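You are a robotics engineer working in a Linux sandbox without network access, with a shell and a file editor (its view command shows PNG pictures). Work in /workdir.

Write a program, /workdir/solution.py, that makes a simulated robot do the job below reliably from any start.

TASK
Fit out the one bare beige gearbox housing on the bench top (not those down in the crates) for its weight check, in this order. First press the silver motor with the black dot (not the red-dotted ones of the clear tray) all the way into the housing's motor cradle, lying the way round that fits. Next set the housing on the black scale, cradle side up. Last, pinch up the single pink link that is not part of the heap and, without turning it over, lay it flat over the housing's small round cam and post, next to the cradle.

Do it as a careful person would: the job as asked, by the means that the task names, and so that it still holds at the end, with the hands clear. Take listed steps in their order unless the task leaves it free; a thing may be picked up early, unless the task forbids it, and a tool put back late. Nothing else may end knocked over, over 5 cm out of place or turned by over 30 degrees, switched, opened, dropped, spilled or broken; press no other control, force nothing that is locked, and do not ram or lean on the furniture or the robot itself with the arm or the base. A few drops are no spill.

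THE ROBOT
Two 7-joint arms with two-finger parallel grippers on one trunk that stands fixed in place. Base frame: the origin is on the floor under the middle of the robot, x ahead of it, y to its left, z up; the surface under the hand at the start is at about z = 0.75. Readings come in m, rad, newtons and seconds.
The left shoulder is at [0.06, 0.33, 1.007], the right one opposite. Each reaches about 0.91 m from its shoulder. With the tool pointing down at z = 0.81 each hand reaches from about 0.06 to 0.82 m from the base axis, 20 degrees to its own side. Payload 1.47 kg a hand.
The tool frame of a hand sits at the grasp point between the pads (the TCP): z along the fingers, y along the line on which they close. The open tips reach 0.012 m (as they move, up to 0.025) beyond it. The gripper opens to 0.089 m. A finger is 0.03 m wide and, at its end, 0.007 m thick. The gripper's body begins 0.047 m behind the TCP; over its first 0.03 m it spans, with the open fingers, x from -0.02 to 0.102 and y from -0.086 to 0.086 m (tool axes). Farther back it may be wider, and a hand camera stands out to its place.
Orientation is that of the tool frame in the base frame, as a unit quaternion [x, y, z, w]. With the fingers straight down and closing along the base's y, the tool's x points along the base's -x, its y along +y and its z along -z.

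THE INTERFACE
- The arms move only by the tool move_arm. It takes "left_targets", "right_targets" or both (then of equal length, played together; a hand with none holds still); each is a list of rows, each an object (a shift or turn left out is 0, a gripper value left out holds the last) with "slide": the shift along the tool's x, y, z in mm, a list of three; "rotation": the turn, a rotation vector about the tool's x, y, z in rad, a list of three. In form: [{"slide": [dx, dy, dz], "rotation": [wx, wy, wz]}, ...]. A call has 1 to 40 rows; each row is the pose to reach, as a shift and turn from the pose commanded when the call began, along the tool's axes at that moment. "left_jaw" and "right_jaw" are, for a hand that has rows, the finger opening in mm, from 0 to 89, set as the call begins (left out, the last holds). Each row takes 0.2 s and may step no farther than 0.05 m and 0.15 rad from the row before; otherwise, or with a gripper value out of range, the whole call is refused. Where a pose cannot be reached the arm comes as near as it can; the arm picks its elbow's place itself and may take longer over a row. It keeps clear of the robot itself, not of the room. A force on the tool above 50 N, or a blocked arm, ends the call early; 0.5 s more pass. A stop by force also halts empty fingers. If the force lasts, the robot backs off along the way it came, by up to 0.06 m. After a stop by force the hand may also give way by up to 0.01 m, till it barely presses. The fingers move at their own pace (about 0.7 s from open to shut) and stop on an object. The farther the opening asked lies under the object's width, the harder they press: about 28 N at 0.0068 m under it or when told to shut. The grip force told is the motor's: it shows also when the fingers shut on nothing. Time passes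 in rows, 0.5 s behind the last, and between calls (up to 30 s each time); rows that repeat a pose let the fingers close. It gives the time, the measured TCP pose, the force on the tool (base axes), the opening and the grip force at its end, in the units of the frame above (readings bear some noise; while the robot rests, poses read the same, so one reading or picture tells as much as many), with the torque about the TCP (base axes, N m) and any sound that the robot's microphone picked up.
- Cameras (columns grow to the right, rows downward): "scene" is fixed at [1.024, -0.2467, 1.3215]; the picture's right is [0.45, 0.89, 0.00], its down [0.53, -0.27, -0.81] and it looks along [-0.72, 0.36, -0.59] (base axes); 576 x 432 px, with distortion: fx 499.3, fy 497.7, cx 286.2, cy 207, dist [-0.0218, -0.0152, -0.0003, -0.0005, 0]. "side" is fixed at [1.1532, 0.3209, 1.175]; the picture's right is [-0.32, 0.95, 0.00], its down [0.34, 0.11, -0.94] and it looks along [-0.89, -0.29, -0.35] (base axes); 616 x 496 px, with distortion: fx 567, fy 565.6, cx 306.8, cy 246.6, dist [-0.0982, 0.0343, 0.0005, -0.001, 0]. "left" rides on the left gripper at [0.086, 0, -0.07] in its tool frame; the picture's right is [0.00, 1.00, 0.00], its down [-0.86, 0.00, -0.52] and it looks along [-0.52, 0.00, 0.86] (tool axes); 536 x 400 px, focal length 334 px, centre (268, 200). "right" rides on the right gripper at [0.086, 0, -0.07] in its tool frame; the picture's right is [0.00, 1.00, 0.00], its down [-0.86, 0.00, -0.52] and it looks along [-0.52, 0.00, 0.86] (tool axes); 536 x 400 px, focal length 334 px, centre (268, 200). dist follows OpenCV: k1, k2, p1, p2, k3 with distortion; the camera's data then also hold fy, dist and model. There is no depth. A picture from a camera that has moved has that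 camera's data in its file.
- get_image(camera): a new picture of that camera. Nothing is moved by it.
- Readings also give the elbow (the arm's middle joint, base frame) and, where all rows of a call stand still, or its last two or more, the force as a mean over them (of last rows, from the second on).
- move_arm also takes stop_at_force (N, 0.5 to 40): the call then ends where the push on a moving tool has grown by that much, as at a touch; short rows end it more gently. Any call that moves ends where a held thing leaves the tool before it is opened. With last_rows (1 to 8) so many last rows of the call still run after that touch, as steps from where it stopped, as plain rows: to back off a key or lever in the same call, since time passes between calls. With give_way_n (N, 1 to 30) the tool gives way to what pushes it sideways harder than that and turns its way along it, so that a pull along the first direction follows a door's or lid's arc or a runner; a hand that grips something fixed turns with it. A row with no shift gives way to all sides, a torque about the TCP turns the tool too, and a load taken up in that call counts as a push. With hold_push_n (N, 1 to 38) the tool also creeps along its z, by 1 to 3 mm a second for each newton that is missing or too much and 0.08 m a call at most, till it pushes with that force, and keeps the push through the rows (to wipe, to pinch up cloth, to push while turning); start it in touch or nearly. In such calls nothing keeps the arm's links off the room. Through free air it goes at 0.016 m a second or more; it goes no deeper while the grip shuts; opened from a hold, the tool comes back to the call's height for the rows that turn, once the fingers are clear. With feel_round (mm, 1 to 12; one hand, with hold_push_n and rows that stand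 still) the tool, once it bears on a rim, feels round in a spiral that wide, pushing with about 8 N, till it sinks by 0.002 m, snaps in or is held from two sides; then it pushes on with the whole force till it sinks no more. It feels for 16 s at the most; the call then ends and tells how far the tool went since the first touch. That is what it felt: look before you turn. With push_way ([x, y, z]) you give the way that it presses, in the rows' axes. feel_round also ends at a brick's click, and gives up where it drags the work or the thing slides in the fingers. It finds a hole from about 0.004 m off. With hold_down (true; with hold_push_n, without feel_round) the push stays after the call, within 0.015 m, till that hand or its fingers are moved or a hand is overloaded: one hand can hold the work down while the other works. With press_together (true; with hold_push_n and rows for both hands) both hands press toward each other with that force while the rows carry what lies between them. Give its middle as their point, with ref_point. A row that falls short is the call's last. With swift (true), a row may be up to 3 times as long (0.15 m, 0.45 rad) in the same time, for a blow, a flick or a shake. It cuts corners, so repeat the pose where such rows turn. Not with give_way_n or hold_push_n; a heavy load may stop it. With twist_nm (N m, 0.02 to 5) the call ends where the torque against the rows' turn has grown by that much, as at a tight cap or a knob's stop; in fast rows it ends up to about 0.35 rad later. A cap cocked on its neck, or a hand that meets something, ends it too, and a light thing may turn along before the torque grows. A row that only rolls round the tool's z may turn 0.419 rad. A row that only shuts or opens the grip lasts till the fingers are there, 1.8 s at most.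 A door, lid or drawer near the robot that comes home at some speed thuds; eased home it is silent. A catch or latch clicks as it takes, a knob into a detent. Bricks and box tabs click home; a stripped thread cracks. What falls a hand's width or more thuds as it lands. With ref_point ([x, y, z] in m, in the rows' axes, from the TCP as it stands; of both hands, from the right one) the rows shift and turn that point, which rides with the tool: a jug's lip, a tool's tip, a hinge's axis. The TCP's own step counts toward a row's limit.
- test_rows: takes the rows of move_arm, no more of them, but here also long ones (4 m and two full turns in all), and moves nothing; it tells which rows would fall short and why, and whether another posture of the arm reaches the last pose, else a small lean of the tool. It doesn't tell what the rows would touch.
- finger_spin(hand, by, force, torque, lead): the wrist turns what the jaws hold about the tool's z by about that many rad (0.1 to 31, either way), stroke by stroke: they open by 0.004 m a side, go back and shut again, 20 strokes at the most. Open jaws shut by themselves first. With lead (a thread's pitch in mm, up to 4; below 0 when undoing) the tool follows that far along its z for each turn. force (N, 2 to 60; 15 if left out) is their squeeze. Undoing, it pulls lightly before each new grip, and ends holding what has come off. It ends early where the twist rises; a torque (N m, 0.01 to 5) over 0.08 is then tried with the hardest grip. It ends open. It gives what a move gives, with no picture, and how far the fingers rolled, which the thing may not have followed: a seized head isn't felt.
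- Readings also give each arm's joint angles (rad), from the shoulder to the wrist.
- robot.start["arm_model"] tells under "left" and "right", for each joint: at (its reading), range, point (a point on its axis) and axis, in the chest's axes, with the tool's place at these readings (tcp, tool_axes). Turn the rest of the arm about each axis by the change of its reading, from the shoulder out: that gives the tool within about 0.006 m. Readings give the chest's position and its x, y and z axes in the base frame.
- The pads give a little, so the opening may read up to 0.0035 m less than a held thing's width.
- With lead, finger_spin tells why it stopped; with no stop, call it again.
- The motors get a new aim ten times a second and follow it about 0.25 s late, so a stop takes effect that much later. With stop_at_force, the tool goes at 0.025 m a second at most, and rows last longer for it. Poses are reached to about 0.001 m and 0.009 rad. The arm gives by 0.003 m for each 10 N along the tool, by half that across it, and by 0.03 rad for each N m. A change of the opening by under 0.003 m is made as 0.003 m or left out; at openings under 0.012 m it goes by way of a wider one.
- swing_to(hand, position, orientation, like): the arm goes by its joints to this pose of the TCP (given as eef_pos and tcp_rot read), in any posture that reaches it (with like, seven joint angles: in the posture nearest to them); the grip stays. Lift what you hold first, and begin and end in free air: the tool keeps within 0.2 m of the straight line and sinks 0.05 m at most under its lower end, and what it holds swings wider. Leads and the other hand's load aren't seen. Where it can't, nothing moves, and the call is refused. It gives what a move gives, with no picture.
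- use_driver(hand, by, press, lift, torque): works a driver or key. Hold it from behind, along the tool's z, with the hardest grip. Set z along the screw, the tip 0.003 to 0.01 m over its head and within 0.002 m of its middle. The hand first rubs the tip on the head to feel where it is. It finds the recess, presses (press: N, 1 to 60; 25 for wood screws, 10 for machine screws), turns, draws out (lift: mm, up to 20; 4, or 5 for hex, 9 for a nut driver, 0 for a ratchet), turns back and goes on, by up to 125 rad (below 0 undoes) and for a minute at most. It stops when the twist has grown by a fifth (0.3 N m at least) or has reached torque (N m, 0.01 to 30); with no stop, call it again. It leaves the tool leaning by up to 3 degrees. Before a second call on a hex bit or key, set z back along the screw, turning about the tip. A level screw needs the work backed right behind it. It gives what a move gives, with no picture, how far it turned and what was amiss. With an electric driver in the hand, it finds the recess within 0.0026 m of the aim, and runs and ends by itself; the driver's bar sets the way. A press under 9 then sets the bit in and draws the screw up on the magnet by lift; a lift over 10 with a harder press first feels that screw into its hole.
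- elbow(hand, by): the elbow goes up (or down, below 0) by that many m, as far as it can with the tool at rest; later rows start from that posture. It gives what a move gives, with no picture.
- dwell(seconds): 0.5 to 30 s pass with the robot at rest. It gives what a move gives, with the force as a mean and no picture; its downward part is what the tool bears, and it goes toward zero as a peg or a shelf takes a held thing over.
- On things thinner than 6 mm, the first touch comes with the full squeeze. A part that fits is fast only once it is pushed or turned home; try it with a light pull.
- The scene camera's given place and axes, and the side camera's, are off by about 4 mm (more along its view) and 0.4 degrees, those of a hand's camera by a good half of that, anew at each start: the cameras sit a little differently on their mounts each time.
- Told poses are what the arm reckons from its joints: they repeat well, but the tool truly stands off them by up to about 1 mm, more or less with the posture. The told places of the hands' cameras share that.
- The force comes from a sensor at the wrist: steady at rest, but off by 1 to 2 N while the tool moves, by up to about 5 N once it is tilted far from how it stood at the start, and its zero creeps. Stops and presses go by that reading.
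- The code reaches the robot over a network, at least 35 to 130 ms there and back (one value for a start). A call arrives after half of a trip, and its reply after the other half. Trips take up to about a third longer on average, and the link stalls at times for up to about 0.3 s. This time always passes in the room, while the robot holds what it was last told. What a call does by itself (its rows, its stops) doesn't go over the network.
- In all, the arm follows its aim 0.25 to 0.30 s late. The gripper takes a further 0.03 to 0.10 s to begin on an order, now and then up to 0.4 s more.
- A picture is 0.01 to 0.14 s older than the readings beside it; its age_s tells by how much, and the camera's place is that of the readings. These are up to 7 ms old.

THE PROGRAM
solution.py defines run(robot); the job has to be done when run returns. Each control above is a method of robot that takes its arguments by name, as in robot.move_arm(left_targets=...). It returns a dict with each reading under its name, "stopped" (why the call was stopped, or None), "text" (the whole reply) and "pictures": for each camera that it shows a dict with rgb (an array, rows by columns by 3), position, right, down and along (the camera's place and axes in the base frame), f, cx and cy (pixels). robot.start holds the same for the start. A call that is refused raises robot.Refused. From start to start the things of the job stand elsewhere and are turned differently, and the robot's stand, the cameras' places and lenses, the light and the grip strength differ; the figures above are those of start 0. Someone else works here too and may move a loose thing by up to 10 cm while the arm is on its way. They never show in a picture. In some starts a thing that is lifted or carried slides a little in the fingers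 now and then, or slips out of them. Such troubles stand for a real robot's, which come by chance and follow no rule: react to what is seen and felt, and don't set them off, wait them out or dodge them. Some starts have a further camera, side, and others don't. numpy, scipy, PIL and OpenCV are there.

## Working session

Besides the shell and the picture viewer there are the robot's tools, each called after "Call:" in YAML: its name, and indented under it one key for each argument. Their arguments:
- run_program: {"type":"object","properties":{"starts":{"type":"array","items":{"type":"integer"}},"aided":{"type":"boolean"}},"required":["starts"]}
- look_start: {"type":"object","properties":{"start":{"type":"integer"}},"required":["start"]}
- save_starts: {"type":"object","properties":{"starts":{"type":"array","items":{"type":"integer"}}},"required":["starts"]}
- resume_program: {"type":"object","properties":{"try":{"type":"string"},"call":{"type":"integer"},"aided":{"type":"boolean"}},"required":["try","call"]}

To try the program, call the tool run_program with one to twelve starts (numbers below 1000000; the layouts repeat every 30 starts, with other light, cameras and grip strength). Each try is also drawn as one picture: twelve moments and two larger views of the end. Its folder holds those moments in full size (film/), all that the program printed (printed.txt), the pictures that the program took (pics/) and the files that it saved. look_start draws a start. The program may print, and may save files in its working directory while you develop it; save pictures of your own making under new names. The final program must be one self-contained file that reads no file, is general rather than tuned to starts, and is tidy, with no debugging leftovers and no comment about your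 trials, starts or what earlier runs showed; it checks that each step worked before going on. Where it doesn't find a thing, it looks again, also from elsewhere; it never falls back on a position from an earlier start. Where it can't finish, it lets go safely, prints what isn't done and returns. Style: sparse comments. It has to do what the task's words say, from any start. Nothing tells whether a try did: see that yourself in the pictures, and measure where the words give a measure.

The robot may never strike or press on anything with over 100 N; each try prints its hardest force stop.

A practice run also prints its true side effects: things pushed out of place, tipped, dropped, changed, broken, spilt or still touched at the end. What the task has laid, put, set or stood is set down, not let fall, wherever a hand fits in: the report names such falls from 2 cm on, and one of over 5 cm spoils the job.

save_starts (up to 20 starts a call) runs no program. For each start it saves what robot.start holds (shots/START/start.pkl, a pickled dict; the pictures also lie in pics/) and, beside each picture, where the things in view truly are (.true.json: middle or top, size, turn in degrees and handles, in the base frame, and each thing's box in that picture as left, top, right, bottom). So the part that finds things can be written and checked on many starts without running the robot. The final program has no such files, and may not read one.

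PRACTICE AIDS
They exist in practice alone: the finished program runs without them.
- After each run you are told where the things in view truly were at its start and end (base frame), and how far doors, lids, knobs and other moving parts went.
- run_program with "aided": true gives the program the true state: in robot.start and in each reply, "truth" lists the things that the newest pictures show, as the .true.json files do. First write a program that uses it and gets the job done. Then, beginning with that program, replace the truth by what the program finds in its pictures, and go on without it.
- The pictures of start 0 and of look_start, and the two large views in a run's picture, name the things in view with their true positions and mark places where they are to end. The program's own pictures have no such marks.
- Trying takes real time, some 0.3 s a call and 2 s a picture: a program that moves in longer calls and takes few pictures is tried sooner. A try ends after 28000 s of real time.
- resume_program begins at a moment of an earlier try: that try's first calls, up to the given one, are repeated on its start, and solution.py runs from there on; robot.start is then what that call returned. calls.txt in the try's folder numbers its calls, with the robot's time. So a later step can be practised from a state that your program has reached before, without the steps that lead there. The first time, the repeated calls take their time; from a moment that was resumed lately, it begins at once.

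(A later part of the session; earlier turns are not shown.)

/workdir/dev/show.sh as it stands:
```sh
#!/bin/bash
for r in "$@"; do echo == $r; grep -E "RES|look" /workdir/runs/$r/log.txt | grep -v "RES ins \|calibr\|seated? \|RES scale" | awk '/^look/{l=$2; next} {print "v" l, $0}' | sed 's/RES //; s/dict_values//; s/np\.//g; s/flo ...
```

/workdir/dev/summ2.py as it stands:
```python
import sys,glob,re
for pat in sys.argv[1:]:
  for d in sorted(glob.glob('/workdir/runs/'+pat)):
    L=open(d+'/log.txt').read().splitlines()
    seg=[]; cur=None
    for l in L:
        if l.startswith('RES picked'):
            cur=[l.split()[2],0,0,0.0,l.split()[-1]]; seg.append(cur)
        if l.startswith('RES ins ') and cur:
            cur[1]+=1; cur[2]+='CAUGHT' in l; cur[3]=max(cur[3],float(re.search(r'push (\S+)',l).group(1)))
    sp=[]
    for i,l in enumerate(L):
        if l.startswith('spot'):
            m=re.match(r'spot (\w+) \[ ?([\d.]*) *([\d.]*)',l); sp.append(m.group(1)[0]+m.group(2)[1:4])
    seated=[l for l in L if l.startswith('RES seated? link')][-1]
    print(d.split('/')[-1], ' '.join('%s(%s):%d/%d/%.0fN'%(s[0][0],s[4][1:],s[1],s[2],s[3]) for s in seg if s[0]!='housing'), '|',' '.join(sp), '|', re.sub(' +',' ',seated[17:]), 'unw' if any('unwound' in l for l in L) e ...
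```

Call:
run_program:
  starts: [74,75,76,77,78,79,80,81,82,83,84,85]

```text
start 74: the program ran to its end; ended at 283 s after 193 calls; force stops 0; side effects: none; picture: runs/039_start74/film.png
truly, at the start (base frame, m): bare housing middle [0.358, 0.223, 0.761], turned -143.0 degrees; parts scale pan top [0.577, -0.07, 0.768], turned 90.0 degrees; crank link middle [0.341, -0.059, 0.752], turned 120.0 degrees; cam and post top [0.356, 0.202, 0.765], turned -143.0 degrees; rubber stamp middle [0.65, -0.22, 0.789], turned -180.0 degrees; parts scale middle [0.595, -0.07, 0.759], turned 90.0 degrees; ink pad middle [0.575, -0.325, 0.758], turned 90.0 degrees; contact arm middle [0.806, -0.1, 0.826], turned to 100.0 degrees (shut -4.0, open 100.0); parts scale tare button middle [0.681, -0.015, 0.769], slid to -0.0 (shut 0.0, open 0.002); motor tester plug middle [0.75, -0.4, 0.802], turned 90.0 degrees; motor tester cord middle [0.823, -0.298, 0.765]; count key middle [0.768, 0.006, 0.768], slid to -0.0 (shut 0.0, open 0.002); piece counter middle [0.75, 0.015, 0.759], turned 90.0 degrees; black-dotted motor middle [0.443, 0.08, 0.757], turned 90.0 degrees; zero key middle [0.768, 0.03, 0.768], slid to -0.0 (shut 0.0, open 0.002); motor tester middle [0.85, -0.07, 0.781], turned 90.0 degrees
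truly, at the end (base frame, m): bare housing middle [0.578, -0.069, 0.779], turned -180.0 degrees; parts scale pan top [0.577, -0.07, 0.768], turned 90.0 degrees; crank link middle [0.564, -0.086, 0.785], turned 180.0 degrees; cam and post top [0.563, -0.085, 0.783], turned -180.0 degrees; black-dotted motor middle [0.594, -0.105, 0.777], turned -180.0 degrees; parts scale middle [0.595, -0.07, 0.759], turned 90.0 degrees; parts scale tare button middle [0.681, -0.015, 0.769], slid to -0.0 (shut 0.0, open 0.002); rubber stamp middle [0.65, -0.22, 0.789], turned -180.0 degrees; piece counter middle [0.75, 0.015, 0.759], turned 90.0 degrees; contact arm middle [0.806, -0.1, 0.826], turned to 100.0 degrees (shut -4.0, open 100.0); count key middle [0.768, 0.006, 0.768], slid to -0.0 (shut 0.0, open 0.002); marker pen middle [0.61, 0.13, 0.759], turned 102.0 degrees; zero key middle [0.768, 0.03, 0.768], slid to -0.0 (shut 0.0, open 0.002); reject dish middle [0.54, 0.135, 0.762], turned 90.0 degrees; toy motor middle [0.727, 0.107, 0.772], turned 92.0 degrees; toy motor middle [0.726, 0.132, 0.772], turned 93.0 degrees
truly, parts that move: contact arm turns from -4 (shut) to 100 (open) degrees: 100 at the start, 100 to 100 on the way, 100 at the end; parts scale tare button slides from 0 (shut) to 2 (open) mm: -0 at the start, -0 to -0 on the way, -0 at the end; count key slides from 0 (shut) to 2 (open) mm: -0 at the start, -0 to -0 on the way, -0 at the end; zero key slides from 0 (shut) to 2 (open) mm: -0 at the start, -0 to -0 on the way, -0 at the end; test key slides from 0 (shut) to 2 (open) mm: -0 at the start, -0 to -0 on the way, -0 at the end
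Trying again: the housing left the fingers
Trying again: the housing shifted in the fingers

start 75: the program ran to its end; ended at 232 s after 193 calls; force stops 0; side effects: none; picture: runs/039_start75/film.png
truly, at the start (base frame, m): bare housing middle [0.402, 0.115, 0.761], turned 63.0 degrees; parts scale pan top [0.627, -0.12, 0.768], turned 90.0 degrees; crank link middle [0.385, -0.104, 0.752], turned -23.0 degrees; cam and post top [0.395, 0.135, 0.765], turned 63.0 degrees; black-dotted motor middle [0.493, 0.03, 0.757], turned 90.0 degrees; parts scale middle [0.645, -0.12, 0.759], turned 90.0 degrees; reject dish middle [0.59, 0.085, 0.762], turned 90.0 degrees; rubber stamp middle [0.7, -0.27, 0.789], turned -180.0 degrees; marker pen middle [0.66, 0.08, 0.759], turned 102.0 degrees; ink pad middle [0.625, -0.375, 0.758], turned 90.0 degrees; parts scale tare button middle [0.731, -0.065, 0.769], slid to -0.0 (shut 0.0, open 0.002)
truly, at the end (base frame, m): bare housing middle [0.626, -0.119, 0.779], turned -180.0 degrees; parts scale pan top [0.627, -0.12, 0.768], turned 90.0 degrees; crank link middle [0.612, -0.135, 0.785], turned -179.0 degrees; cam and post top [0.611, -0.134, 0.783], turned -180.0 degrees; black-dotted motor middle [0.641, -0.155, 0.777], turned -180.0 degrees; parts scale middle [0.645, -0.12, 0.759], turned 90.0 degrees; parts scale tare button middle [0.731, -0.065, 0.769], slid to -0.0 (shut 0.0, open 0.002); rubber stamp middle [0.7, -0.27, 0.789], turned -180.0 degrees; piece counter middle [0.8, -0.035, 0.759], turned 90.0 degrees; count key middle [0.818, -0.044, 0.768], slid to -0.0 (shut 0.0, open 0.002); marker pen middle [0.66, 0.08, 0.759], turned 102.0 degrees; reject dish middle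 [0.59, 0.085, 0.762], turned 90.0 degrees; zero key middle [0.818, -0.02, 0.768], slid to -0.0 (shut 0.0, open 0.002); toy motor middle [0.777, 0.057, 0.772], turned 92.0 degrees; toy motor middle [0.776, 0.082, 0.772], turned 93.0 degrees; toy motor middle [0.82, 0.058, 0.772], turned 92.0 degrees
truly, parts that move: parts scale tare button slides from 0 (shut) to 2 (open) mm: -0 at the start, -0 to -0 on the way, -0 at the end; count key slides from 0 (shut) to 2 (open) mm: -0 at the start, -0 to -0 on the way, -0 at the end; zero key slides from 0 (shut) to 2 (open) mm: -0 at the start, -0 to -0 on the way, -0 at the end

start 76: the program ran to its end; ended at 277 s after 188 calls; force stops 0; side effects: none; picture: runs/039_start76/film.png
truly, at the start (base frame, m): bare housing middle [0.318, 0.12, 0.761], turned 56.0 degrees; parts scale pan top [0.577, -0.17, 0.768], turned 90.0 degrees; crank link middle [0.395, -0.132, 0.752], turned -164.0 degrees; cam and post top [0.313, 0.141, 0.765], turned 56.0 degrees; parts scale middle [0.595, -0.17, 0.759], turned 90.0 degrees; rubber stamp middle [0.65, -0.32, 0.789], turned -180.0 degrees; reject dish middle [0.54, 0.035, 0.762], turned 90.0 degrees; black-dotted motor middle [0.443, -0.02, 0.757], turned 90.0 degrees; ink pad middle [0.575, -0.425, 0.758], turned 90.0 degrees; marker pen middle [0.61, 0.03, 0.759], turned 102.0 degrees; parts scale tare button middle [0.681, -0.115, 0.769], slid to -0.0 (shut 0.0, open 0.002); toy motor middle [0.725, 0.082, 0.772], turned 92.0 degrees; toy motor middle [0.725, 0.056, 0.772], turned 91.0 degrees; contact arm middle [0.806, -0.2, 0.826], turned to 100.0 degrees (shut -4.0, open 100.0); toy motor middle [0.726, 0.032, 0.772], turned 93.0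 degrees; toy motor middle [0.767, 0.108, 0.772], turned 91.0 degrees
truly, at the end (base frame, m): bare housing middle [0.577, -0.17, 0.779], turned -180.0 degrees; parts scale pan top [0.577, -0.17, 0.768], turned 90.0 degrees; crank link middle [0.564, -0.187, 0.785], turned -180.0 degrees; cam and post top [0.562, -0.186, 0.783], turned -180.0 degrees; black-dotted motor middle [0.593, -0.206, 0.777], turned -180.0 degrees; parts scale middle [0.595, -0.17, 0.759], turned 90.0 degrees; parts scale tare button middle [0.681, -0.115, 0.769], slid to -0.0 (shut 0.0, open 0.002); rubber stamp middle [0.65, -0.32, 0.789], turned -180.0 degrees; piece counter middle [0.75, -0.085, 0.759], turned 90.0 degrees; contact arm middle [0.806, -0.2, 0.826], turned to 100.0 degrees (shut -4.0, open 100.0); count key middle [0.768, -0.094, 0.768], slid to -0.0 (shut 0.0, open 0.002); marker pen middle [0.61, 0.03, 0.759], turned 102.0 degrees; reject dish middle [0.54, 0.035, 0.762], turned 90.0 degrees; zero key middle [0.768, -0.07, 0.768], slid to -0.0 (shut 0.0, open 0.002); toy motor middle [0.727, 0.007, 0.772], turned 92.0 degrees; toy motor middle [0.726, 0.032, 0.772], turned 93.0 degrees
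truly, parts that move: parts scale tare button slides from 0 (shut) to 2 (open) mm: -0 at the start, -0 to -0 on the way, -0 at the end; contact arm turns from -4 (shut) to 100 (open) degrees: 100 at the start, 100 to 100 on the way, 100 at the end; count key slides from 0 (shut) to 2 (open) mm: -0 at the start, -0 to -0 on the way, -0 at the end; zero key slides from 0 (shut) to 2 (open) mm: -0 at the start, -0 to -0 on the way, -0 at the end
Trying again: the link shifted in the fingers

start 77: the program ran to its end; ended at 483 s after 318 calls; force stops 0; side effects: none; picture: runs/039_start77/film.png
truly, at the start (base frame, m): bare housing middle [0.303, 0.168, 0.761], turned -141.0 degrees; parts scale pan top [0.577, -0.12, 0.768], turned 90.0 degrees; crank link middle [0.361, -0.042, 0.752], turned -57.0 degrees; cam and post top [0.301, 0.146, 0.765], turned -141.0 degrees; reject dish middle [0.54, 0.085, 0.762], turned 90.0 degrees; marker pen middle [0.61, 0.08, 0.759], turned 102.0 degrees; black-dotted motor middle [0.443, 0.03, 0.757], turned 90.0 degrees; toy motor middle [0.725, 0.132, 0.772], turned 92.0 degrees; toy motor middle [0.725, 0.106, 0.772], turned 91.0 degrees; parts scale middle [0.595, -0.12, 0.759], turned 90.0 degrees; toy motor middle [0.726, 0.082, 0.772], turned 93.0 degrees; toy motor middle [0.767, 0.158, 0.772], turned 91.0 degrees; toy motor middle [0.768, 0.133, 0.772], turned 92.0 degrees; toy motor middle [0.727, 0.057, 0.772], turned 92.0 degrees; toy motor middle [0.768, 0.108, 0.772], turned 91.0 degrees; rubber stamp middle [0.65, -0.27, 0.789], turned -180.0 degrees
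truly, at the end (base frame, m): bare housing middle [0.577, -0.12, 0.779], turned -179.0 degrees; parts scale pan top [0.577, -0.12, 0.768], turned 90.0 degrees; crank link middle [0.563, -0.137, 0.785], turned -178.0 degrees; cam and post top [0.562, -0.135, 0.783], turned -179.0 degrees; black-dotted motor middle [0.593, -0.155, 0.777], turned -179.0 degrees; parts scale middle [0.595, -0.12, 0.759], turned 90.0 degrees; parts scale tare button middle [0.681, -0.065, 0.769], slid to -0.0 (shut 0.0, open 0.002); rubber stamp middle [0.65, -0.27, 0.789], turned -180.0 degrees; piece counter middle [0.75, -0.035, 0.759], turned 90.0 degrees; count key middle [0.768, -0.044, 0.768], slid to -0.0 (shut 0.0, open 0.002); marker pen middle [0.61, 0.08, 0.759], turned 102.0 degrees; reject dish middle [0.54, 0.085, 0.762], turned 90.0 degrees; zero key middle [0.768, -0.02, 0.768], slid to -0.0 (shut 0.0, open 0.002); toy motor middle [0.727, 0.057, 0.772], turned 92.0 degrees; toy motor middle [0.726, 0.082, 0.772], turned 93.0 degrees; toy motor middle [0.77, 0.058, 0.772], turned 92.0 degrees
truly, parts that move: parts scale tare button slides from 0 (shut) to 2 (open) mm: -0 at the start, -0 to -0 on the way, -0 at the end; contact arm turns from -4 (shut) to 100 (open) degrees: 100 at the start, 100 to 100 on the way, 100 at the end; count key slides from 0 (shut) to 2 (open) mm: -0 at the start, -0 to -0 on the way, -0 at the end; zero key slides from 0 (shut) to 2 (open) mm: -0 at the start, -0 to -0 on the way, -0 at the end
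Trying again: the motor left the fingers
Trying again: the motor left the fingers
Trying again: the motor left the fingers

start 78: the program ran to its end; ended at 273 s after 243 calls; force stops 0; side effects: none; picture: runs/039_start78/film.png
truly, at the start (base frame, m): bare housing middle [0.369, 0.133, 0.761], turned 39.0 degrees; parts scale pan top [0.627, -0.12, 0.768], turned 90.0 degrees; crank link middle [0.445, -0.087, 0.752], turned -11.0 degrees; cam and post top [0.371, 0.154, 0.765], turned 39.0 degrees; rubber stamp middle [0.7, -0.27, 0.789], turned -180.0 degrees; parts scale middle [0.645, -0.12, 0.759], turned 90.0 degrees; ink pad middle [0.625, -0.375, 0.758], turned 90.0 degrees; reject dish middle [0.59, 0.085, 0.762], turned 90.0 degrees; black-dotted motor middle [0.493, 0.03, 0.757], turned 90.0 degrees; marker pen middle [0.66, 0.08, 0.759], turned 102.0 degrees; parts scale tare button middle [0.731, -0.065, 0.769], slid to -0.0 (shut 0.0, open 0.002); contact arm middle [0.856, -0.15, 0.826], turned to 100.0 degrees (shut -4.0, open 100.0); motor tester plug middle [0.8, -0.45, 0.802], turned 90.0 degrees; toy motor middle [0.775, 0.132, 0.772], turned 92.0 degrees; toy motor middle [0.775, 0.107, 0.772], turned 91.0 degrees; toy motor middle [0.776, 0.082, 0.772], turned 93.0 degrees
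truly, at the end (base frame, m): bare housing middle [0.626, -0.119, 0.779], turned -180.0 degrees; parts scale pan top [0.627, -0.12, 0.768], turned 90.0 degrees; crank link middle [0.612, -0.136, 0.785], turned -179.0 degrees; cam and post top [0.611, -0.135, 0.783], turned -180.0 degrees; black-dotted motor middle [0.642, -0.155, 0.777], turned -180.0 degrees; parts scale middle [0.645, -0.12, 0.759], turned 90.0 degrees; parts scale tare button middle [0.731, -0.065, 0.769], slid to -0.0 (shut 0.0, open 0.002); rubber stamp middle [0.7, -0.27, 0.789], turned -180.0 degrees; piece counter middle [0.8, -0.035, 0.759], turned 90.0 degrees; contact arm middle [0.856, -0.15, 0.826], turned to 100.0 degrees (shut -4.0, open 100.0); count key middle [0.818, -0.044, 0.768], slid to -0.0 (shut 0.0, open 0.002); marker pen middle [0.66, 0.08, 0.759], turned 102.0 degrees; reject dish middle [0.59, 0.085, 0.762], turned 90.0 degrees; zero key middle [0.818, -0.02, 0.768], slid to -0.0 (shut 0.0, open 0.002); toy motor middle [0.777, 0.057, 0.772], turned 92.0 degrees; toy motor middle [0.776, 0.082, 0.772], turned 93.0 degrees
truly, parts that move: parts scale tare button slides from 0 (shut) to 2 (open) mm: -0 at the start, -0 to -0 on the way, -0 at the end; contact arm turns from -4 (shut) to 100 (open) degrees: 100 at the start, 100 to 100 on the way, 100 at the end; count key slides from 0 (shut) to 2 (open) mm: -0 at the start, -0 to -0 on the way, -0 at the end; zero key slides from 0 (shut) to 2 (open) mm: -0 at the start, -0 to -0 on the way, -0 at the end
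Trying again: the motor left the fingers

start 79: the program ran to its end; ended at 239 s after 182 calls; force stops 0; side effects: none; picture: runs/039_start79/film.png
truly, at the start (base frame, m): bare housing middle [0.339, 0.144, 0.761], turned -113.0 degrees; parts scale pan top [0.577, -0.17, 0.768], turned 90.0 degrees; crank link middle [0.45, -0.155, 0.752], turned 110.0 degrees; cam and post top [0.347, 0.125, 0.765], turned -113.0 degrees; reject dish middle [0.54, 0.035, 0.762], turned 90.0 degrees; black-dotted motor middle [0.443, -0.02, 0.757], turned 90.0 degrees; parts scale middle [0.595, -0.17, 0.759], turned 90.0 degrees; marker pen middle [0.61, 0.03, 0.759], turned 102.0 degrees; rubber stamp middle [0.65, -0.32, 0.789], turned -180.0 degrees; ink pad middle [0.575, -0.425, 0.758], turned 90.0 degrees; toy motor middle [0.725, 0.082, 0.772], turned 92.0 degrees; toy motor middle [0.725, 0.056, 0.772], turned 91.0 degrees; parts scale tare button middle [0.681, -0.115, 0.769], slid to -0.0 (shut 0.0, open 0.002); toy motor middle [0.726, 0.032, 0.772], turned 93.0 degrees; toy motor middle [0.727, 0.007, 0.772], turned 92.0 degrees; toy motor middle [0.767, 0.108, 0.772], turned 91.0 degrees
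truly, at the end (base frame, m): bare housing middle [0.579, -0.169, 0.779], turned -180.0 degrees; parts scale pan top [0.577, -0.17, 0.768], turned 90.0 degrees; crank link middle [0.565, -0.185, 0.785], turned -180.0 degrees; cam and post top [0.564, -0.184, 0.783], turned -180.0 degrees; black-dotted motor middle [0.594, -0.205, 0.777], turned -180.0 degrees; parts scale middle [0.595, -0.17, 0.759], turned 90.0 degrees; parts scale tare button middle [0.681, -0.115, 0.769], slid to -0.0 (shut 0.0, open 0.002); rubber stamp middle [0.65, -0.32, 0.789], turned -180.0 degrees; piece counter middle [0.75, -0.085, 0.759], turned 90.0 degrees; contact arm middle [0.806, -0.2, 0.826], turned to 100.0 degrees (shut -4.0, open 100.0); count key middle [0.768, -0.094, 0.768], slid to -0.0 (shut 0.0, open 0.002); marker pen middle [0.61, 0.03, 0.759], turned 102.0 degrees; reject dish middle [0.54, 0.035, 0.762], turned 90.0 degrees; toy motor middle [0.727, 0.007, 0.772], turned 92.0 degrees; toy motor middle [0.726, 0.032, 0.772], turned 93.0 degrees; toy motor middle [0.77, 0.008, 0.772], turned 92.0 degrees
truly, parts that move: parts scale tare button slides from 0 (shut) to 2 (open) mm: -0 at the start, -0 to -0 on the way, -0 at the end; contact arm turns from -4 (shut) to 100 (open) degrees: 100 at the start, 100 to 100 on the way, 100 at the end; count key slides from 0 (shut) to 2 (open) mm: -0 at the start, -0 to -0 on the way, -0 at the end; zero key slides from 0 (shut) to 2 (open) mm: -0 at the start, -0 to -0 on the way, -0 at the end

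start 80: the program ran to its end; ended at 370 s after 253 calls; force stops 0; side effects: none; picture: runs/039_start80/film.png
truly, at the start (base frame, m): bare housing middle [0.348, 0.082, 0.761], turned 72.0 degrees; parts scale pan top [0.577, -0.17, 0.768], turned 90.0 degrees; crank link middle [0.447, -0.09, 0.752], turned 82.0 degrees; cam and post top [0.337, 0.101, 0.765], turned 72.0 degrees; rubber stamp middle [0.65, -0.32, 0.789], turned -180.0 degrees; parts scale middle [0.595, -0.17, 0.759], turned 90.0 degrees; ink pad middle [0.575, -0.425, 0.758], turned 90.0 degrees; parts scale tare button middle [0.681, -0.115, 0.769], slid to -0.0 (shut 0.0, open 0.002); reject dish middle [0.54, 0.035, 0.762], turned 90.0 degrees; black-dotted motor middle [0.443, -0.02, 0.757], turned 90.0 degrees; contact arm middle [0.806, -0.2, 0.826], turned to 100.0 degrees (shut -4.0, open 100.0); marker pen middle [0.61, 0.03, 0.759], turned 102.0 degrees; motor tester plug middle [0.75, -0.5, 0.802], turned 90.0 degrees; piece counter middle [0.75, -0.085, 0.759], turned 90.0 degrees; count key middle [0.768, -0.094, 0.768], slid to -0.0 (shut 0.0, open 0.002); zero key middle [0.768, -0.07, 0.768], slid to -0.0 (shut 0.0, open 0.002)
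truly, at the end (base frame, m): bare housing middle [0.578, -0.169, 0.779], turned -179.0 degrees; parts scale pan top [0.577, -0.17, 0.768], turned 90.0 degrees; crank link middle [0.564, -0.185, 0.785], turned -180.0 degrees; cam and post top [0.563, -0.184, 0.783], turned -179.0 degrees; black-dotted motor middle [0.594, -0.205, 0.777], turned -179.0 degrees; parts scale middle [0.595, -0.17, 0.759], turned 90.0 degrees; parts scale tare button middle [0.681, -0.115, 0.769], slid to -0.0 (shut 0.0, open 0.002); rubber stamp middle [0.65, -0.32, 0.789], turned -180.0 degrees; piece counter middle [0.75, -0.085, 0.759], turned 90.0 degrees; contact arm middle [0.806, -0.2, 0.826], turned to 100.0 degrees (shut -4.0, open 100.0); count key middle [0.768, -0.094, 0.768], slid to -0.0 (shut 0.0, open 0.002); marker pen middle [0.61, 0.03, 0.759], turned 102.0 degrees; reject dish middle [0.54, 0.035, 0.762], turned 90.0 degrees; zero key middle [0.768, -0.07, 0.768], slid to -0.0 (shut 0.0, open 0.002); toy motor middle [0.727, 0.007, 0.772], turned 92.0 degrees; toy motor middle [0.726, 0.032, 0.772], turned 93.0 degrees
truly, parts that move: parts scale tare button slides from 0 (shut) to 2 (open) mm: -0 at the start, -0 to -0 on the way, -0 at the end; contact arm turns from -4 (shut) to 100 (open) degrees: 100 at the start, 100 to 100 on the way, 100 at the end; count key slides from 0 (shut) to 2 (open) mm: -0 at the start, -0 to -0 on the way, -0 at the end; zero key slides from 0 (shut) to 2 (open) mm: -0 at the start, -0 to -0 on the way, -0 at the end
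Trying again: the motor left the fingers
Trying again: the motor shifted in the fingers
Trying again: the housing shifted in the fingers
Trying again: the housing left the fingers
Trying again: the housing shifted in the fingers

start 81: the program ran to its end; ended at 428 s after 359 calls; force stops 0; side effects: none; picture: runs/039_start81/film.png
truly, at the start (base frame, m): bare housing middle [0.427, 0.103, 0.761], turned 70.0 degrees; parts scale pan top [0.627, -0.12, 0.768], turned 90.0 degrees; crank link middle [0.414, -0.025, 0.752], turned -150.0 degrees; cam and post top [0.417, 0.122, 0.765], turned 70.0 degrees; parts scale middle [0.645, -0.12, 0.759], turned 90.0 degrees; rubber stamp middle [0.7, -0.27, 0.789], turned -180.0 degrees; parts scale tare button middle [0.731, -0.065, 0.769], slid to -0.0 (shut 0.0, open 0.002); contact arm middle [0.856, -0.15, 0.826], turned to 100.0 degrees (shut -4.0, open 100.0); ink pad middle [0.625, -0.375, 0.758], turned 90.0 degrees; reject dish middle [0.59, 0.085, 0.762], turned 90.0 degrees; piece counter middle [0.8, -0.035, 0.759], turned 90.0 degrees; count key middle [0.818, -0.044, 0.768], slid to -0.0 (shut 0.0, open 0.002); black-dotted motor middle [0.493, 0.03, 0.757], turned 90.0 degrees; zero key middle [0.818, -0.02, 0.768], slid to -0.0 (shut 0.0, open 0.002); marker pen middle [0.66, 0.08, 0.759], turned 102.0 degrees; toy motor middle [0.777, 0.057, 0.772], turned 92.0 degrees
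truly, at the end (base frame, m): bare housing middle [0.628, -0.119, 0.779], turned 180.0 degrees; parts scale pan top [0.627, -0.12, 0.768], turned 90.0 degrees; crank link middle [0.614, -0.136, 0.785], turned 179.0 degrees; cam and post top [0.613, -0.135, 0.783], turned 180.0 degrees; black-dotted motor middle [0.643, -0.155, 0.777], turned 180.0 degrees; parts scale middle [0.645, -0.12, 0.759], turned 90.0 degrees; parts scale tare button middle [0.731, -0.065, 0.769], slid to -0.0 (shut 0.0, open 0.002); rubber stamp middle [0.7, -0.27, 0.789], turned -180.0 degrees; piece counter middle [0.8, -0.035, 0.759], turned 90.0 degrees; contact arm middle [0.856, -0.15, 0.826], turned to 100.0 degrees (shut -4.0, open 100.0); count key middle [0.818, -0.044, 0.768], slid to -0.0 (shut 0.0, open 0.002); marker pen middle [0.66, 0.08, 0.759], turned 102.0 degrees; reject dish middle [0.59, 0.085, 0.762], turned 90.0 degrees; zero key middle [0.818, -0.02, 0.768], slid to -0.0 (shut 0.0, open 0.002); toy motor middle [0.777, 0.057, 0.772], turned 92.0 degrees; toy motor middle [0.776, 0.082, 0.772], turned 93.0 degrees
truly, parts that move: parts scale tare button slides from 0 (shut) to 2 (open) mm: -0 at the start, -0 to -0 on the way, -0 at the end; contact arm turns from -4 (shut) to 100 (open) degrees: 100 at the start, 100 to 100 on the way, 100 at the end; count key slides from 0 (shut) to 2 (open) mm: -0 at the start, -0 to -0 on the way, -0 at the end; zero key slides from 0 (shut) to 2 (open) mm: -0 at the start, -0 to -0 on the way, -0 at the end
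Trying again: the housing shifted in the fingers
Trying again: the link shifted in the fingers
Trying again: the link shifted in the fingers
Trying again: the fingers met something beside the link
Trying again: the link shifted in the fingers

start 82: the program ran to its end; ended at 295 s after 208 calls; force stops 0; side effects: none; picture: runs/039_start82/film.png
truly, at the start (base frame, m): bare housing middle [0.368, 0.184, 0.761], turned 106.0 degrees; parts scale pan top [0.577, -0.17, 0.768], turned 90.0 degrees; crank link middle [0.403, -0.113, 0.752], turned 116.0 degrees; cam and post top [0.349, 0.194, 0.765], turned 106.0 degrees; parts scale middle [0.595, -0.17, 0.759], turned 90.0 degrees; black-dotted motor middle [0.443, -0.02, 0.757], turned 90.0 degrees; reject dish middle [0.54, 0.035, 0.762], turned 90.0 degrees; marker pen middle [0.61, 0.03, 0.759], turned 102.0 degrees; rubber stamp middle [0.65, -0.32, 0.789], turned -180.0 degrees; motor cover middle [0.682, 0.451, 0.756], turned 165.0 degrees; parts scale tare button middle [0.681, -0.115, 0.769], slid to -0.0 (shut 0.0, open 0.002); toy motor middle [0.725, 0.082, 0.772], turned 92.0 degrees; ink pad middle [0.575, -0.425, 0.758], turned 90.0 degrees; toy motor middle [0.725, 0.056, 0.772], turned 91.0 degrees; toy motor middle [0.767, 0.108, 0.772], turned 91.0 degrees; motor cover middle [0.7, 0.508, 0.756], turned 107.0 degrees
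truly, at the end (base frame, m): bare housing middle [0.577, -0.17, 0.779], turned 180.0 degrees; parts scale pan top [0.577, -0.17, 0.768], turned 90.0 degrees; crank link middle [0.563, -0.186, 0.785], turned 180.0 degrees; cam and post top [0.562, -0.185, 0.783], turned 180.0 degrees; black-dotted motor middle [0.593, -0.206, 0.777], turned 180.0 degrees; parts scale middle [0.595, -0.17, 0.759], turned 90.0 degrees; parts scale tare button middle [0.681, -0.115, 0.769], slid to -0.0 (shut 0.0, open 0.002); rubber stamp middle [0.65, -0.32, 0.789], turned -180.0 degrees; piece counter middle [0.75, -0.085, 0.759], turned 90.0 degrees; contact arm middle [0.806, -0.2, 0.826], turned to 100.0 degrees (shut -4.0, open 100.0); count key middle [0.768, -0.094, 0.768], slid to -0.0 (shut 0.0, open 0.002); marker pen middle [0.61, 0.03, 0.759], turned 102.0 degrees; zero key middle [0.768, -0.07, 0.768], slid to -0.0 (shut 0.0, open 0.002); reject dish middle [0.54, 0.035, 0.762], turned 90.0 degrees; toy motor middle [0.727, 0.007, 0.772], turned 92.0 degrees; toy motor middle [0.726, 0.032, 0.772], turned 93.0 degrees
truly, parts that move: parts scale tare button slides from 0 (shut) to 2 (open) mm: -0 at the start, -0 to -0 on the way, -0 at the end; contact arm turns from -4 (shut) to 100 (open) degrees: 100 at the start, 100 to 100 on the way, 100 at the end; count key slides from 0 (shut) to 2 (open) mm: -0 at the start, -0 to -0 on the way, -0 at the end; zero key slides from 0 (shut) to 2 (open) mm: -0 at the start, -0 to -0 on the way, -0 at the end
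Trying again: the motor shifted in the fingers
Trying again: the motor left the fingers
Trying again: the housing shifted in the fingers
Trying again: the link shifted in the fingers

start 83: the program ran to its end; ended at 376 s after 433 calls; force stops 0; side effects: none; picture: runs/039_start83/film.png
truly, at the start (base frame, m): bare housing middle [0.349, 0.211, 0.761], turned 162.0 degrees; parts scale pan top [0.577, -0.17, 0.768], turned 90.0 degrees; crank link middle [0.34, -0.103, 0.752], turned -77.0 degrees; cam and post top [0.33, 0.201, 0.765], turned 162.0 degrees; reject dish middle [0.54, 0.035, 0.762], turned 90.0 degrees; marker pen middle [0.61, 0.03, 0.759], turned 102.0 degrees; black-dotted motor middle [0.443, -0.02, 0.757], turned 90.0 degrees; parts scale middle [0.595, -0.17, 0.759], turned 90.0 degrees; toy motor middle [0.725, 0.082, 0.772], turned 92.0 degrees; toy motor middle [0.725, 0.056, 0.772], turned 91.0 degrees; toy motor middle [0.767, 0.108, 0.772], turned 91.0 degrees; motor cover middle [0.682, 0.451, 0.756], turned 165.0 degrees; toy motor middle [0.726, 0.032, 0.772], turned 93.0 degrees; rubber stamp middle [0.65, -0.32, 0.789], turned -180.0 degrees; toy motor middle [0.768, 0.083, 0.772], turned 92.0 degrees; toy motor middle [0.727, 0.007, 0.772], turned 92.0 degrees
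truly, at the end (base frame, m): bare housing middle [0.576, -0.167, 0.779], turned -179.0 degrees; parts scale pan top [0.577, -0.17, 0.768], turned 90.0 degrees; crank link middle [0.563, -0.184, 0.785], turned -179.0 degrees; cam and post top [0.562, -0.183, 0.783], turned -179.0 degrees; black-dotted motor middle [0.592, -0.203, 0.777], turned -179.0 degrees; parts scale middle [0.595, -0.17, 0.759], turned 90.0 degrees; parts scale tare button middle [0.681, -0.115, 0.769], slid to -0.0 (shut 0.0, open 0.002); rubber stamp middle [0.65, -0.32, 0.789], turned -180.0 degrees; piece counter middle [0.75, -0.085, 0.759], turned 90.0 degrees; contact arm middle [0.806, -0.2, 0.826], turned to 100.0 degrees (shut -4.0, open 100.0); count key middle [0.768, -0.094, 0.768], slid to -0.0 (shut 0.0, open 0.002); marker pen middle [0.61, 0.03, 0.759], turned 102.0 degrees; reject dish middle [0.54, 0.035, 0.762], turned 90.0 degrees; zero key middle [0.768, -0.07, 0.768], slid to -0.0 (shut 0.0, open 0.002); toy motor middle [0.727, 0.007, 0.772], turned 92.0 degrees; toy motor middle [0.726, 0.032, 0.772], turned 93.0 degrees
truly, parts that move: parts scale tare button slides from 0 (shut) to 2 (open) mm: -0 at the start, -0 to -0 on the way, -0 at the end; contact arm turns from -4 (shut) to 100 (open) degrees: 100 at the start, 100 to 100 on the way, 100 at the end; count key slides from 0 (shut) to 2 (open) mm: -0 at the start, -0 to -0 on the way, -0 at the end; zero key slides from 0 (shut) to 2 (open) mm: -0 at the start, -0 to -0 on the way, -0 at the end
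Trying again: the motor shifted in the fingers

start 84: the program ran to its end; ended at 243 s after 209 calls; force stops 0; side effects: none; picture: runs/039_start84/film.png
truly, at the start (base frame, m): bare housing middle [0.29, 0.141, 0.761], turned 29.0 degrees; parts scale pan top [0.577, -0.12, 0.768], turned 90.0 degrees; crank link middle [0.436, -0.104, 0.752], turned -55.0 degrees; cam and post top [0.295, 0.162, 0.765], turned 29.0 degrees; toy motor middle [0.725, 0.131, 0.772], turned 92.0 degrees; marker pen middle [0.61, 0.08, 0.759], turned 102.0 degrees; toy motor middle [0.725, 0.106, 0.772], turned 91.0 degrees; toy motor middle [0.767, 0.157, 0.772], turned 90.0 degrees; reject dish middle [0.54, 0.085, 0.762], turned 90.0 degrees; toy motor middle [0.768, 0.132, 0.772], turned 92.0 degrees; toy motor middle [0.726, 0.081, 0.772], turned 92.0 degrees; parts scale middle [0.595, -0.12, 0.759], turned 90.0 degrees; toy motor middle [0.768, 0.107, 0.772], turned 91.0 degrees; toy motor middle [0.809, 0.183, 0.772], turned 90.0 degrees; toy motor middle [0.727, 0.056, 0.772], turned 91.0 degrees; black-dotted motor middle [0.443, 0.03, 0.757], turned 90.0 degrees
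truly, at the end (base frame, m): bare housing middle [0.576, -0.12, 0.779], turned -180.0 degrees; parts scale pan top [0.577, -0.12, 0.768], turned 90.0 degrees; crank link middle [0.562, -0.137, 0.785], turned -179.0 degrees; cam and post top [0.561, -0.136, 0.783], turned -180.0 degrees; black-dotted motor middle [0.591, -0.156, 0.777], turned -180.0 degrees; parts scale middle [0.595, -0.12, 0.759], turned 90.0 degrees; parts scale tare button middle [0.681, -0.065, 0.769], slid to -0.0 (shut 0.0, open 0.002); rubber stamp middle [0.65, -0.27, 0.789], turned -180.0 degrees; piece counter middle [0.75, -0.035, 0.759], turned 90.0 degrees; contact arm middle [0.806, -0.15, 0.826], turned to 100.0 degrees (shut -4.0, open 100.0); count key middle [0.768, -0.044, 0.768], slid to -0.0 (shut 0.0, open 0.002); marker pen middle [0.61, 0.08, 0.759], turned 102.0 degrees; reject dish middle [0.54, 0.085, 0.762], turned 90.0 degrees; zero key middle [0.768, -0.02, 0.768], slid to -0.0 (shut 0.0, open 0.002); toy motor middle [0.727, 0.056, 0.772], turned 91.0 degrees; toy motor middle [0.726, 0.081, 0.772], turned 92.0 degrees
truly, parts that move: parts scale tare button slides from 0 (shut) to 2 (open) mm: -0 at the start, -0 to -0 on the way, -0 at the end; contact arm turns from -4 (shut) to 100 (open) degrees: 100 at the start, 100 to 100 on the way, 100 at the end; count key slides from 0 (shut) to 2 (open) mm: -0 at the start, -0 to -0 on the way, -0 at the end; zero key slides from 0 (shut) to 2 (open) mm: -0 at the start, -0 to -0 on the way, -0 at the end

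start 85: the program ran to its end; ended at 279 s after 184 calls; force stops 0; side effects: none; picture: runs/039_start85/film.png
truly, at the start (base frame, m): bare housing middle [0.453, 0.192, 0.761], turned 2.0 degrees; parts scale pan top [0.577, -0.07, 0.768], turned 90.0 degrees; crank link middle [0.414, 0.032, 0.752], turned -145.0 degrees; cam and post top [0.467, 0.208, 0.765], turned 2.0 degrees; parts scale middle [0.595, -0.07, 0.759], turned 90.0 degrees; reject dish middle [0.54, 0.135, 0.762], turned 90.0 degrees; black-dotted motor middle [0.443, 0.08, 0.757], turned 90.0 degrees; rubber stamp middle [0.65, -0.22, 0.789], turned -180.0 degrees; marker pen middle [0.61, 0.13, 0.759], turned 102.0 degrees; parts scale tare button middle [0.681, -0.015, 0.769], slid to -0.0 (shut 0.0, open 0.002); ink pad middle [0.575, -0.325, 0.758], turned 90.0 degrees; toy motor middle [0.725, 0.181, 0.772], turned 92.0 degrees; contact arm middle [0.806, -0.1, 0.826], turned to 100.0 degrees (shut -4.0, open 100.0); toy motor middle [0.725, 0.156, 0.772], turned 91.0 degrees; toy motor middle [0.726, 0.131, 0.772], turned 92.0 degrees; piece counter middle [0.75, 0.015, 0.759], turned 90.0 degrees
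truly, at the end (base frame, m): bare housing middle [0.584, -0.069, 0.779], turned -178.0 degrees; parts scale pan top [0.577, -0.07, 0.768], turned 90.0 degrees; crank link middle [0.571, -0.085, 0.785], turned -179.0 degrees; cam and post top [0.57, -0.085, 0.783], turned -178.0 degrees; black-dotted motor middle [0.601, -0.104, 0.777], turned -178.0 degrees; parts scale middle [0.595, -0.07, 0.759], turned 90.0 degrees; parts scale tare button middle [0.681, -0.015, 0.769], slid to -0.0 (shut 0.0, open 0.002); rubber stamp middle [0.65, -0.22, 0.789], turned -180.0 degrees; contact arm middle [0.806, -0.1, 0.826], turned to 100.0 degrees (shut -4.0, open 100.0); piece counter middle [0.75, 0.015, 0.759], turned 90.0 degrees; count key middle [0.768, 0.006, 0.768], slid to -0.0 (shut 0.0, open 0.002); marker pen middle [0.61, 0.13, 0.759], turned 102.0 degrees; zero key middle [0.768, 0.03, 0.768], slid to -0.0 (shut 0.0, open 0.002); reject dish middle [0.54, 0.135, 0.762], turned 90.0 degrees; toy motor middle [0.727, 0.106, 0.772], turned 91.0 degrees; toy motor middle [0.726, 0.131, 0.772], turned 92.0 degrees
truly, parts that move: parts scale tare button slides from 0 (shut) to 2 (open) mm: -0 at the start, -0 to -0 on the way, -0 at the end; contact arm turns from -4 (shut) to 100 (open) degrees: 100 at the start, 100 to 100 on the way, 100 at the end; count key slides from 0 (shut) to 2 (open) mm: -0 at the start, -0 to -0 on the way, -0 at the end; zero key slides from 0 (shut) to 2 (open) mm: -0 at the start, -0 to -0 on the way, -0 at the end
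Trying again: the housing left the fingers
Trying again: the link shifted in the fingers
Trying again: the link shifted in the fingers
```

```bash
cd /workdir/dev; ./show.sh 039_start77 039_start81 039_start83 | grep -v "inspect\|tumbled \|unwound"; python summ2.py '039_*' | cut -d'|' -f1,3
```

```text
== 039_start77
v6 found Housing [ 303.4 166.84 750. -0. -0. -140.93] 0.02
v8 found Motor [443.7 30.19 750. 0. 0. 88.38] 0.00
v10 picked motor 36.30 22.30 [ 0.23 -0.15 -0.21 -0. 0. -0.16] 0.81
v11 TROUBLE the motor left the fingers
v12 found Motor [423.83 56.48 750. 0. 0. 119.18] 0.00
v15 picked motor 36.30 24.60 [ 0.8 -0.19 -0.6 0. 0.01 -0.51] 0.87
v16 TROUBLE the motor left the fingers
v17 found Motor [418.52 66.36 750. 0. 0. 127.64] 0.00
v20 picked motor 36.30 27.70 [-0.18 -0.13 0. -0. 0.02 0.17] 0.96
v22 TROUBLE the motor left the fingers
v23 found Motor [365.13 126.89 750. 0. 0. 137.91] 0.00
v23 slide motor [365.13 126.89 750. 0. 0. 137.91] [ 28.43 -42.76 0. ] 4
v24 found TumbledMotor [379.02 101.8 750. 0. 0. 135.35] 0.00
v24 roll 36.90 23.70
v24 rolled [439. 26. 750. 0. 0. 0.] [424.8 37.7 781. 126.04 -43.89 85.85]
v25 found TumbledMotor [462.41 8.1 750. 0. 0. 137.47] 0.00
v25 roll 36.90 24.20
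v25 rolled [439. 2. 750. 0. 0. 0.] [425.6 14.6 786.9 124.17 -46.26 85.14]
v26 found TumbledMotor [448.59 6.48 750. 0. 0. 127.38] 0.00
v26 roll 37.20 23.60
v26 rolled [439. 2. 750. 0. 0. 0.] [420.8 12.3 798.2 123.52 -46.84 85.34]
v27 found TumbledMotor [429.07 -5.46 750. 0. 0. 143.11] 0.00
v27 roll 36.90 27.50
v27 rolled [439. -2. 750. 0. 0. 0.] [421.2 8.7 798.4 123.59 -46.27 84.69]
v28 found Motor [433.42 -3.85 750. 0. 0. 121. ] 0.00
v31 picked motor 36.30 22.10 [ 0.06 -0.15 -0.12 -0. 0. 0.01] 0.88
v45 picked housing 51.90 24.10 [-0.14 0.61 -0.13 0.16 -0.02 -0.15] 0.86
v52 found Link [361.45 -41.55 750. 0. 0. -57.71] 0.01
v54 picked link 29.10 23.50 [ 0.73 -0.15 -0. 0.01 0. -0.89] 0.84
== 039_start81
v8 found Housing [428.32 104.41 750. 0. 0. 69.86] 0.01
v10 found Motor [494.1 30.91 750. 0. 0. 88.92] 0.00
v12 picked motor 36.40 27.40 [-0.2 -0.14 -0.32 -0. -0. 0.35] 0.88
v53 picked housing 51.80 22.90 [-0.1 0.33 0.09 0.06 -0.02 -0.27] 0.80
v54 TROUBLE the housing shifted in the fingers
v58 picked housing 51.80 23.00 [-0.12 0.83 -0.98 0. 0.02 0.12] 0.82
v64 found Link [ 415.54 -23.54 750. -0. -0. -151.5 ] 0.00
v66 picked link 29.20 23.00 [ 0.81 -0.8 -0. 0. 0. 0.15] 0.94
v67 TROUBLE the link shifted in the fingers
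v70 picked link 29.20 22.90 [ 0.68 -0.44 -0. 0.01 0.01 -0.16] 0.96
v72 TROUBLE the link shifted in the fingers
v75 slide link [ 582.65 -126.73 768.35 0. -0. 179.37] [-30.75 0.95 -0. ] 4
v75 TROUBLE the fingers met something beside the link
v76 found Link [ 555.36 -124.94 768. -0. -0. -179.93] 0.00
v79 picked link 29.20 23.40 [ 0.34 1.01 0. -0. 0. 1.38] 0.78
v83 TROUBLE the link shifted in the fingers
v86 picked link 29.20 27.30 [0.01 1.64 0. 0.01 0. 0.48] 0.84
== 039_start83
v6 found Housing [347.72 210.88 750. 0. 0. 162.28] 0.03
v8 found Motor [442.55 -18.99 750. 0. 0. 90.81] 0.00
v10 picked motor 36.50 23.20 [ 0.22 -0.37 0.04 0.01 -0. -1.16] 0.87
v51 TROUBLE the motor shifted in the fingers
v54 picked motor 36.50 27.80 [ 0.27 -0.17 -0.34 -0. 0. 0.49] 1.00
v99 picked housing 52.00 27.40 [-0.14 -0.13 0.27 -0.06 -0.03 -0.09] 0.84
v101 picked housing 52.00 23.90 [-0.2 0.96 -0.17 0.07 -0.07 -0.28] 0.83
v109 found Link [ 338.87 -102.6 750. 0. 0. -77.28] 0.01
v111 picked link 29.30 23.30 [ 0.58 0.11 -0. 0.01 -0.01 0.21] 0.94
039_start74 m(.89):10/1/3N l(.86):9/0/0N | [-0.01 0.32 0. 0.37 -0.13 -0.73] 0.74 unw
039_start75 m(.88):6/0/0N l(.92):35/4/2N | [ 0.14 0.75 0. 0.28 -0.31 0.56] 0.85 
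039_start76 m(.88):5/0/1N l(.90):0/0/0N l(.82):16/1/2N | [-0.1 0.91 0. 0.27 -0.31 0.24] 0.76 unw
039_start77 m(.81):0/0/0N m(.87):0/0/0N m(.96):0/0/0N m(.88):5/0/0N l(.84):34/3/2N | [ 0.03 1.11 0. 0.18 -0.3 1.04] 0.81 unw
039_start78 m(.87):0/0/0N m(.88):7/0/0N l(.89):48/4/4N | [-0.19 0.83 0. 0.23 -0.29 0.24] 0.81 unw
039_start79 m(.89):16/1/2N l(.93):16/1/2N | [ 0.13 0.69 0. 0.19 -0.12 -0.16] 0.82 unw
039_start80 m(.91):0/0/0N m(.94):1/0/0N m(.98):7/0/1N l(.93):11/0/0N | [ 0.1 0.34 0. 0.25 -0.16 -0.73] 0.81 
039_start81 m(.88):33/3/3N l(.94):0/0/0N l(.96):0/0/0N l(.78):2/0/0N l(.84):32/3/3N | [ 0.16 0.75 0. 0.11 -0.27 -0.34] 0.85 unw
039_start82 m(.88):0/0/0N m(.95):0/0/0N m(.96):8/0/0N l(.93):0/0/0N l(.89):5/0/0N | [ 0.04 0.7 0. 0.15 -0.26 -0.04] 0.81 
039_start83 m(.87):37/5/5N m(.00):38/5/3N l(.94):68/7/3N | [ 0.17 1.02 0. 0.06 -0.28 0.43] 0.81 
039_start84 m(.91):6/0/0N l(.96):42/5/2N | [ 0.13 0.85 0. 0.39 -0.2 0.67] 0.80 
039_start85 m(.96):10/0/0N l(.98):0/0/0N l(.81):2/0/0N | [-0.12 0.43 0. 0.36 -0.21 -0.47] 0.79 unw
```

```bash
cd /workdir/dev; ./show.sh 039_start85 | tail -12; grep -E "RES ins |hold|TROUB|seated" ../runs/039_start85/log.txt | tail -16 | cut -c1-130; grep -B8 -A4 "RES rolled \[439.   2. 750.   0.   0.   0.\] \[420" ../runs/039_start77/log.txt | cut -c1-220
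```

```text
v31 inspect [455.37 189.68 749.03 0.19 0. 3.62] ([True_, False_, False])
v34 picked housing 51.90 23.20 [-0.09 0.4 -0.17 -0.03 0. 0.02] 0.77
v40 inspect [576.67 -69.89 769.01 0.04 0.16 179.96] ([True_, True, False])
v41 found Link [ 412.53 32.07 750. -0. -0. -145.4 ] 0.00
v43 picked link 29.10 23.00 [ 0.42 0.34 -0. 0.02 0.01 -0.74] 0.98
v46 TROUBLE the link shifted in the fingers
v47 inspect [576.81 -69.85 768.89 0.06 0.18 179.91] ([True_, True, False])
v49 picked link 29.10 22.40 [-0.06 2.01 0. 0.02 0. -0.25] 0.81
v53 TROUBLE the link shifted in the fingers
v55 found Link [ 571.11 -84.71 783.21 0. 0. -178.95] 0.00
v56 inspect [ 583.7 -69.47 768.37 -0. -0.05 -178.61] ([True_, True, True_])
v57 inspect [ 583.83 -69.41 768.37 0.03 -0.01 -178.52] ([True_, True, True_])
hold [ 0.21 -1.11  0.   -0.01 -0.01 -2.42] 0.91
RES TROUBLE the link shifted in the fingers
RES seated? motor [ 0.01  0.   -0.33  0.25 -0.03  0.12] 0.91
RES seated? link [-1.8  -0.08 -0.   -0.    0.    2.49] 0.04
hold [ 0.06 -0.18  0.    0.01 -0.    0.4 ] 0.88
hold [ 0.04 -0.13  0.    0.01 -0.    0.33] 0.88
RES ins [ 0.51 -0.51  8.62] aim [0. 0.] turn 0.17 push 0.00 
hold [ 0.06 -0.13  0.    0.01  0.    0.3 ] 0.93
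RES ins [-0.31 -0.42  5.05] aim [0. 0.] turn -0.40 push -0.20 
hold [ 0.27 -1.7   0.    0.01 -0.   -1.31] 0.94
RES TROUBLE the link shifted in the fingers
hold [ 2.41 -2.   -0.    0.   -0.   -3.61] 0.00
RES seated? motor [-0.   -0.   -0.25  0.49 -0.26  0.24] 0.92
RES seated? link [-0.11  0.5   0.    0.32 -0.17 -0.67] 0.79
RES seated? motor [ 0.03  0.01 -0.39  0.39 -0.21  0.26] 0.95
RES seated? link [-0.12  0.43  0.    0.36 -0.21 -0.47] 0.79
step left [387.5   2.8 874.4] 0 jaw None 88.50 0.10 1.90  [-0.43 -0.12  1.3   2.49 -0.76  0.44  1.55]
step left [452.6   1.2 875.4] -53 jaw 52.00 51.60 0.00 -0.30  [-0.33  0.53  1.15  1.98 -0.58  1.01  0.17]
step left [452.    2.2 801.3] -53 jaw 52.00 51.60 0.00 -0.10  [-0.23  0.65  1.01  2.03 -0.73  0.88  0.27]
step left [452.2   2.8 779.9] -53 jaw None 51.60 0.00 0.00  [-0.19  0.69  0.96  2.03 -0.77  0.84  0.29]
step left [452.    1.9 779.7] -52 jaw 27.40 37.20 23.60 -0.10  [-0.19  0.69  0.95  2.03 -0.77  0.84  0.3 ]
RES roll 37.20 23.60
step left [443.6  -1.1 784.3] -41 jaw None 37.20 23.10 -0.30  [-0.17  0.64  0.93  2.05 -0.72  0.81  0.49]
step left [420.8  12.3 798.2] -42 jaw None 37.20 23.40 2.20 stopped in row 16 (left hand): the arm was blocked (hand on something outside); the comman [ 1.23  0.93 -0.48  2.62  0.04 -1.5   0.42]
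RES rolled [439.   2. 750.   0.   0.   0.] [420.8   12.3  798.2  123.52 -46.84  85.34]
step left [420.6  12.9 785.8] -42 jaw None 37.20 23.10 1.90  [ 1.21  0.98 -0.46  2.59  0.06 -1.52  0.42]
step left [420.6  12.9 785.8] -42 jaw 48.00 47.70 0.20 2.10  [ 1.21  0.98 -0.46  2.59  0.06 -1.52  0.42]
step left [420.5  12.8 825.8] -42 jaw None 47.70 0.10 1.70  [ 1.24  0.81 -0.52  2.68  0.   -1.45  0.39]
step left [420.5  12.7 949.9] -43 jaw None 47.70 0.00 2.00  [ 1.41  0.16 -0.71  2.85 -0.06 -1.03  0.11]
```

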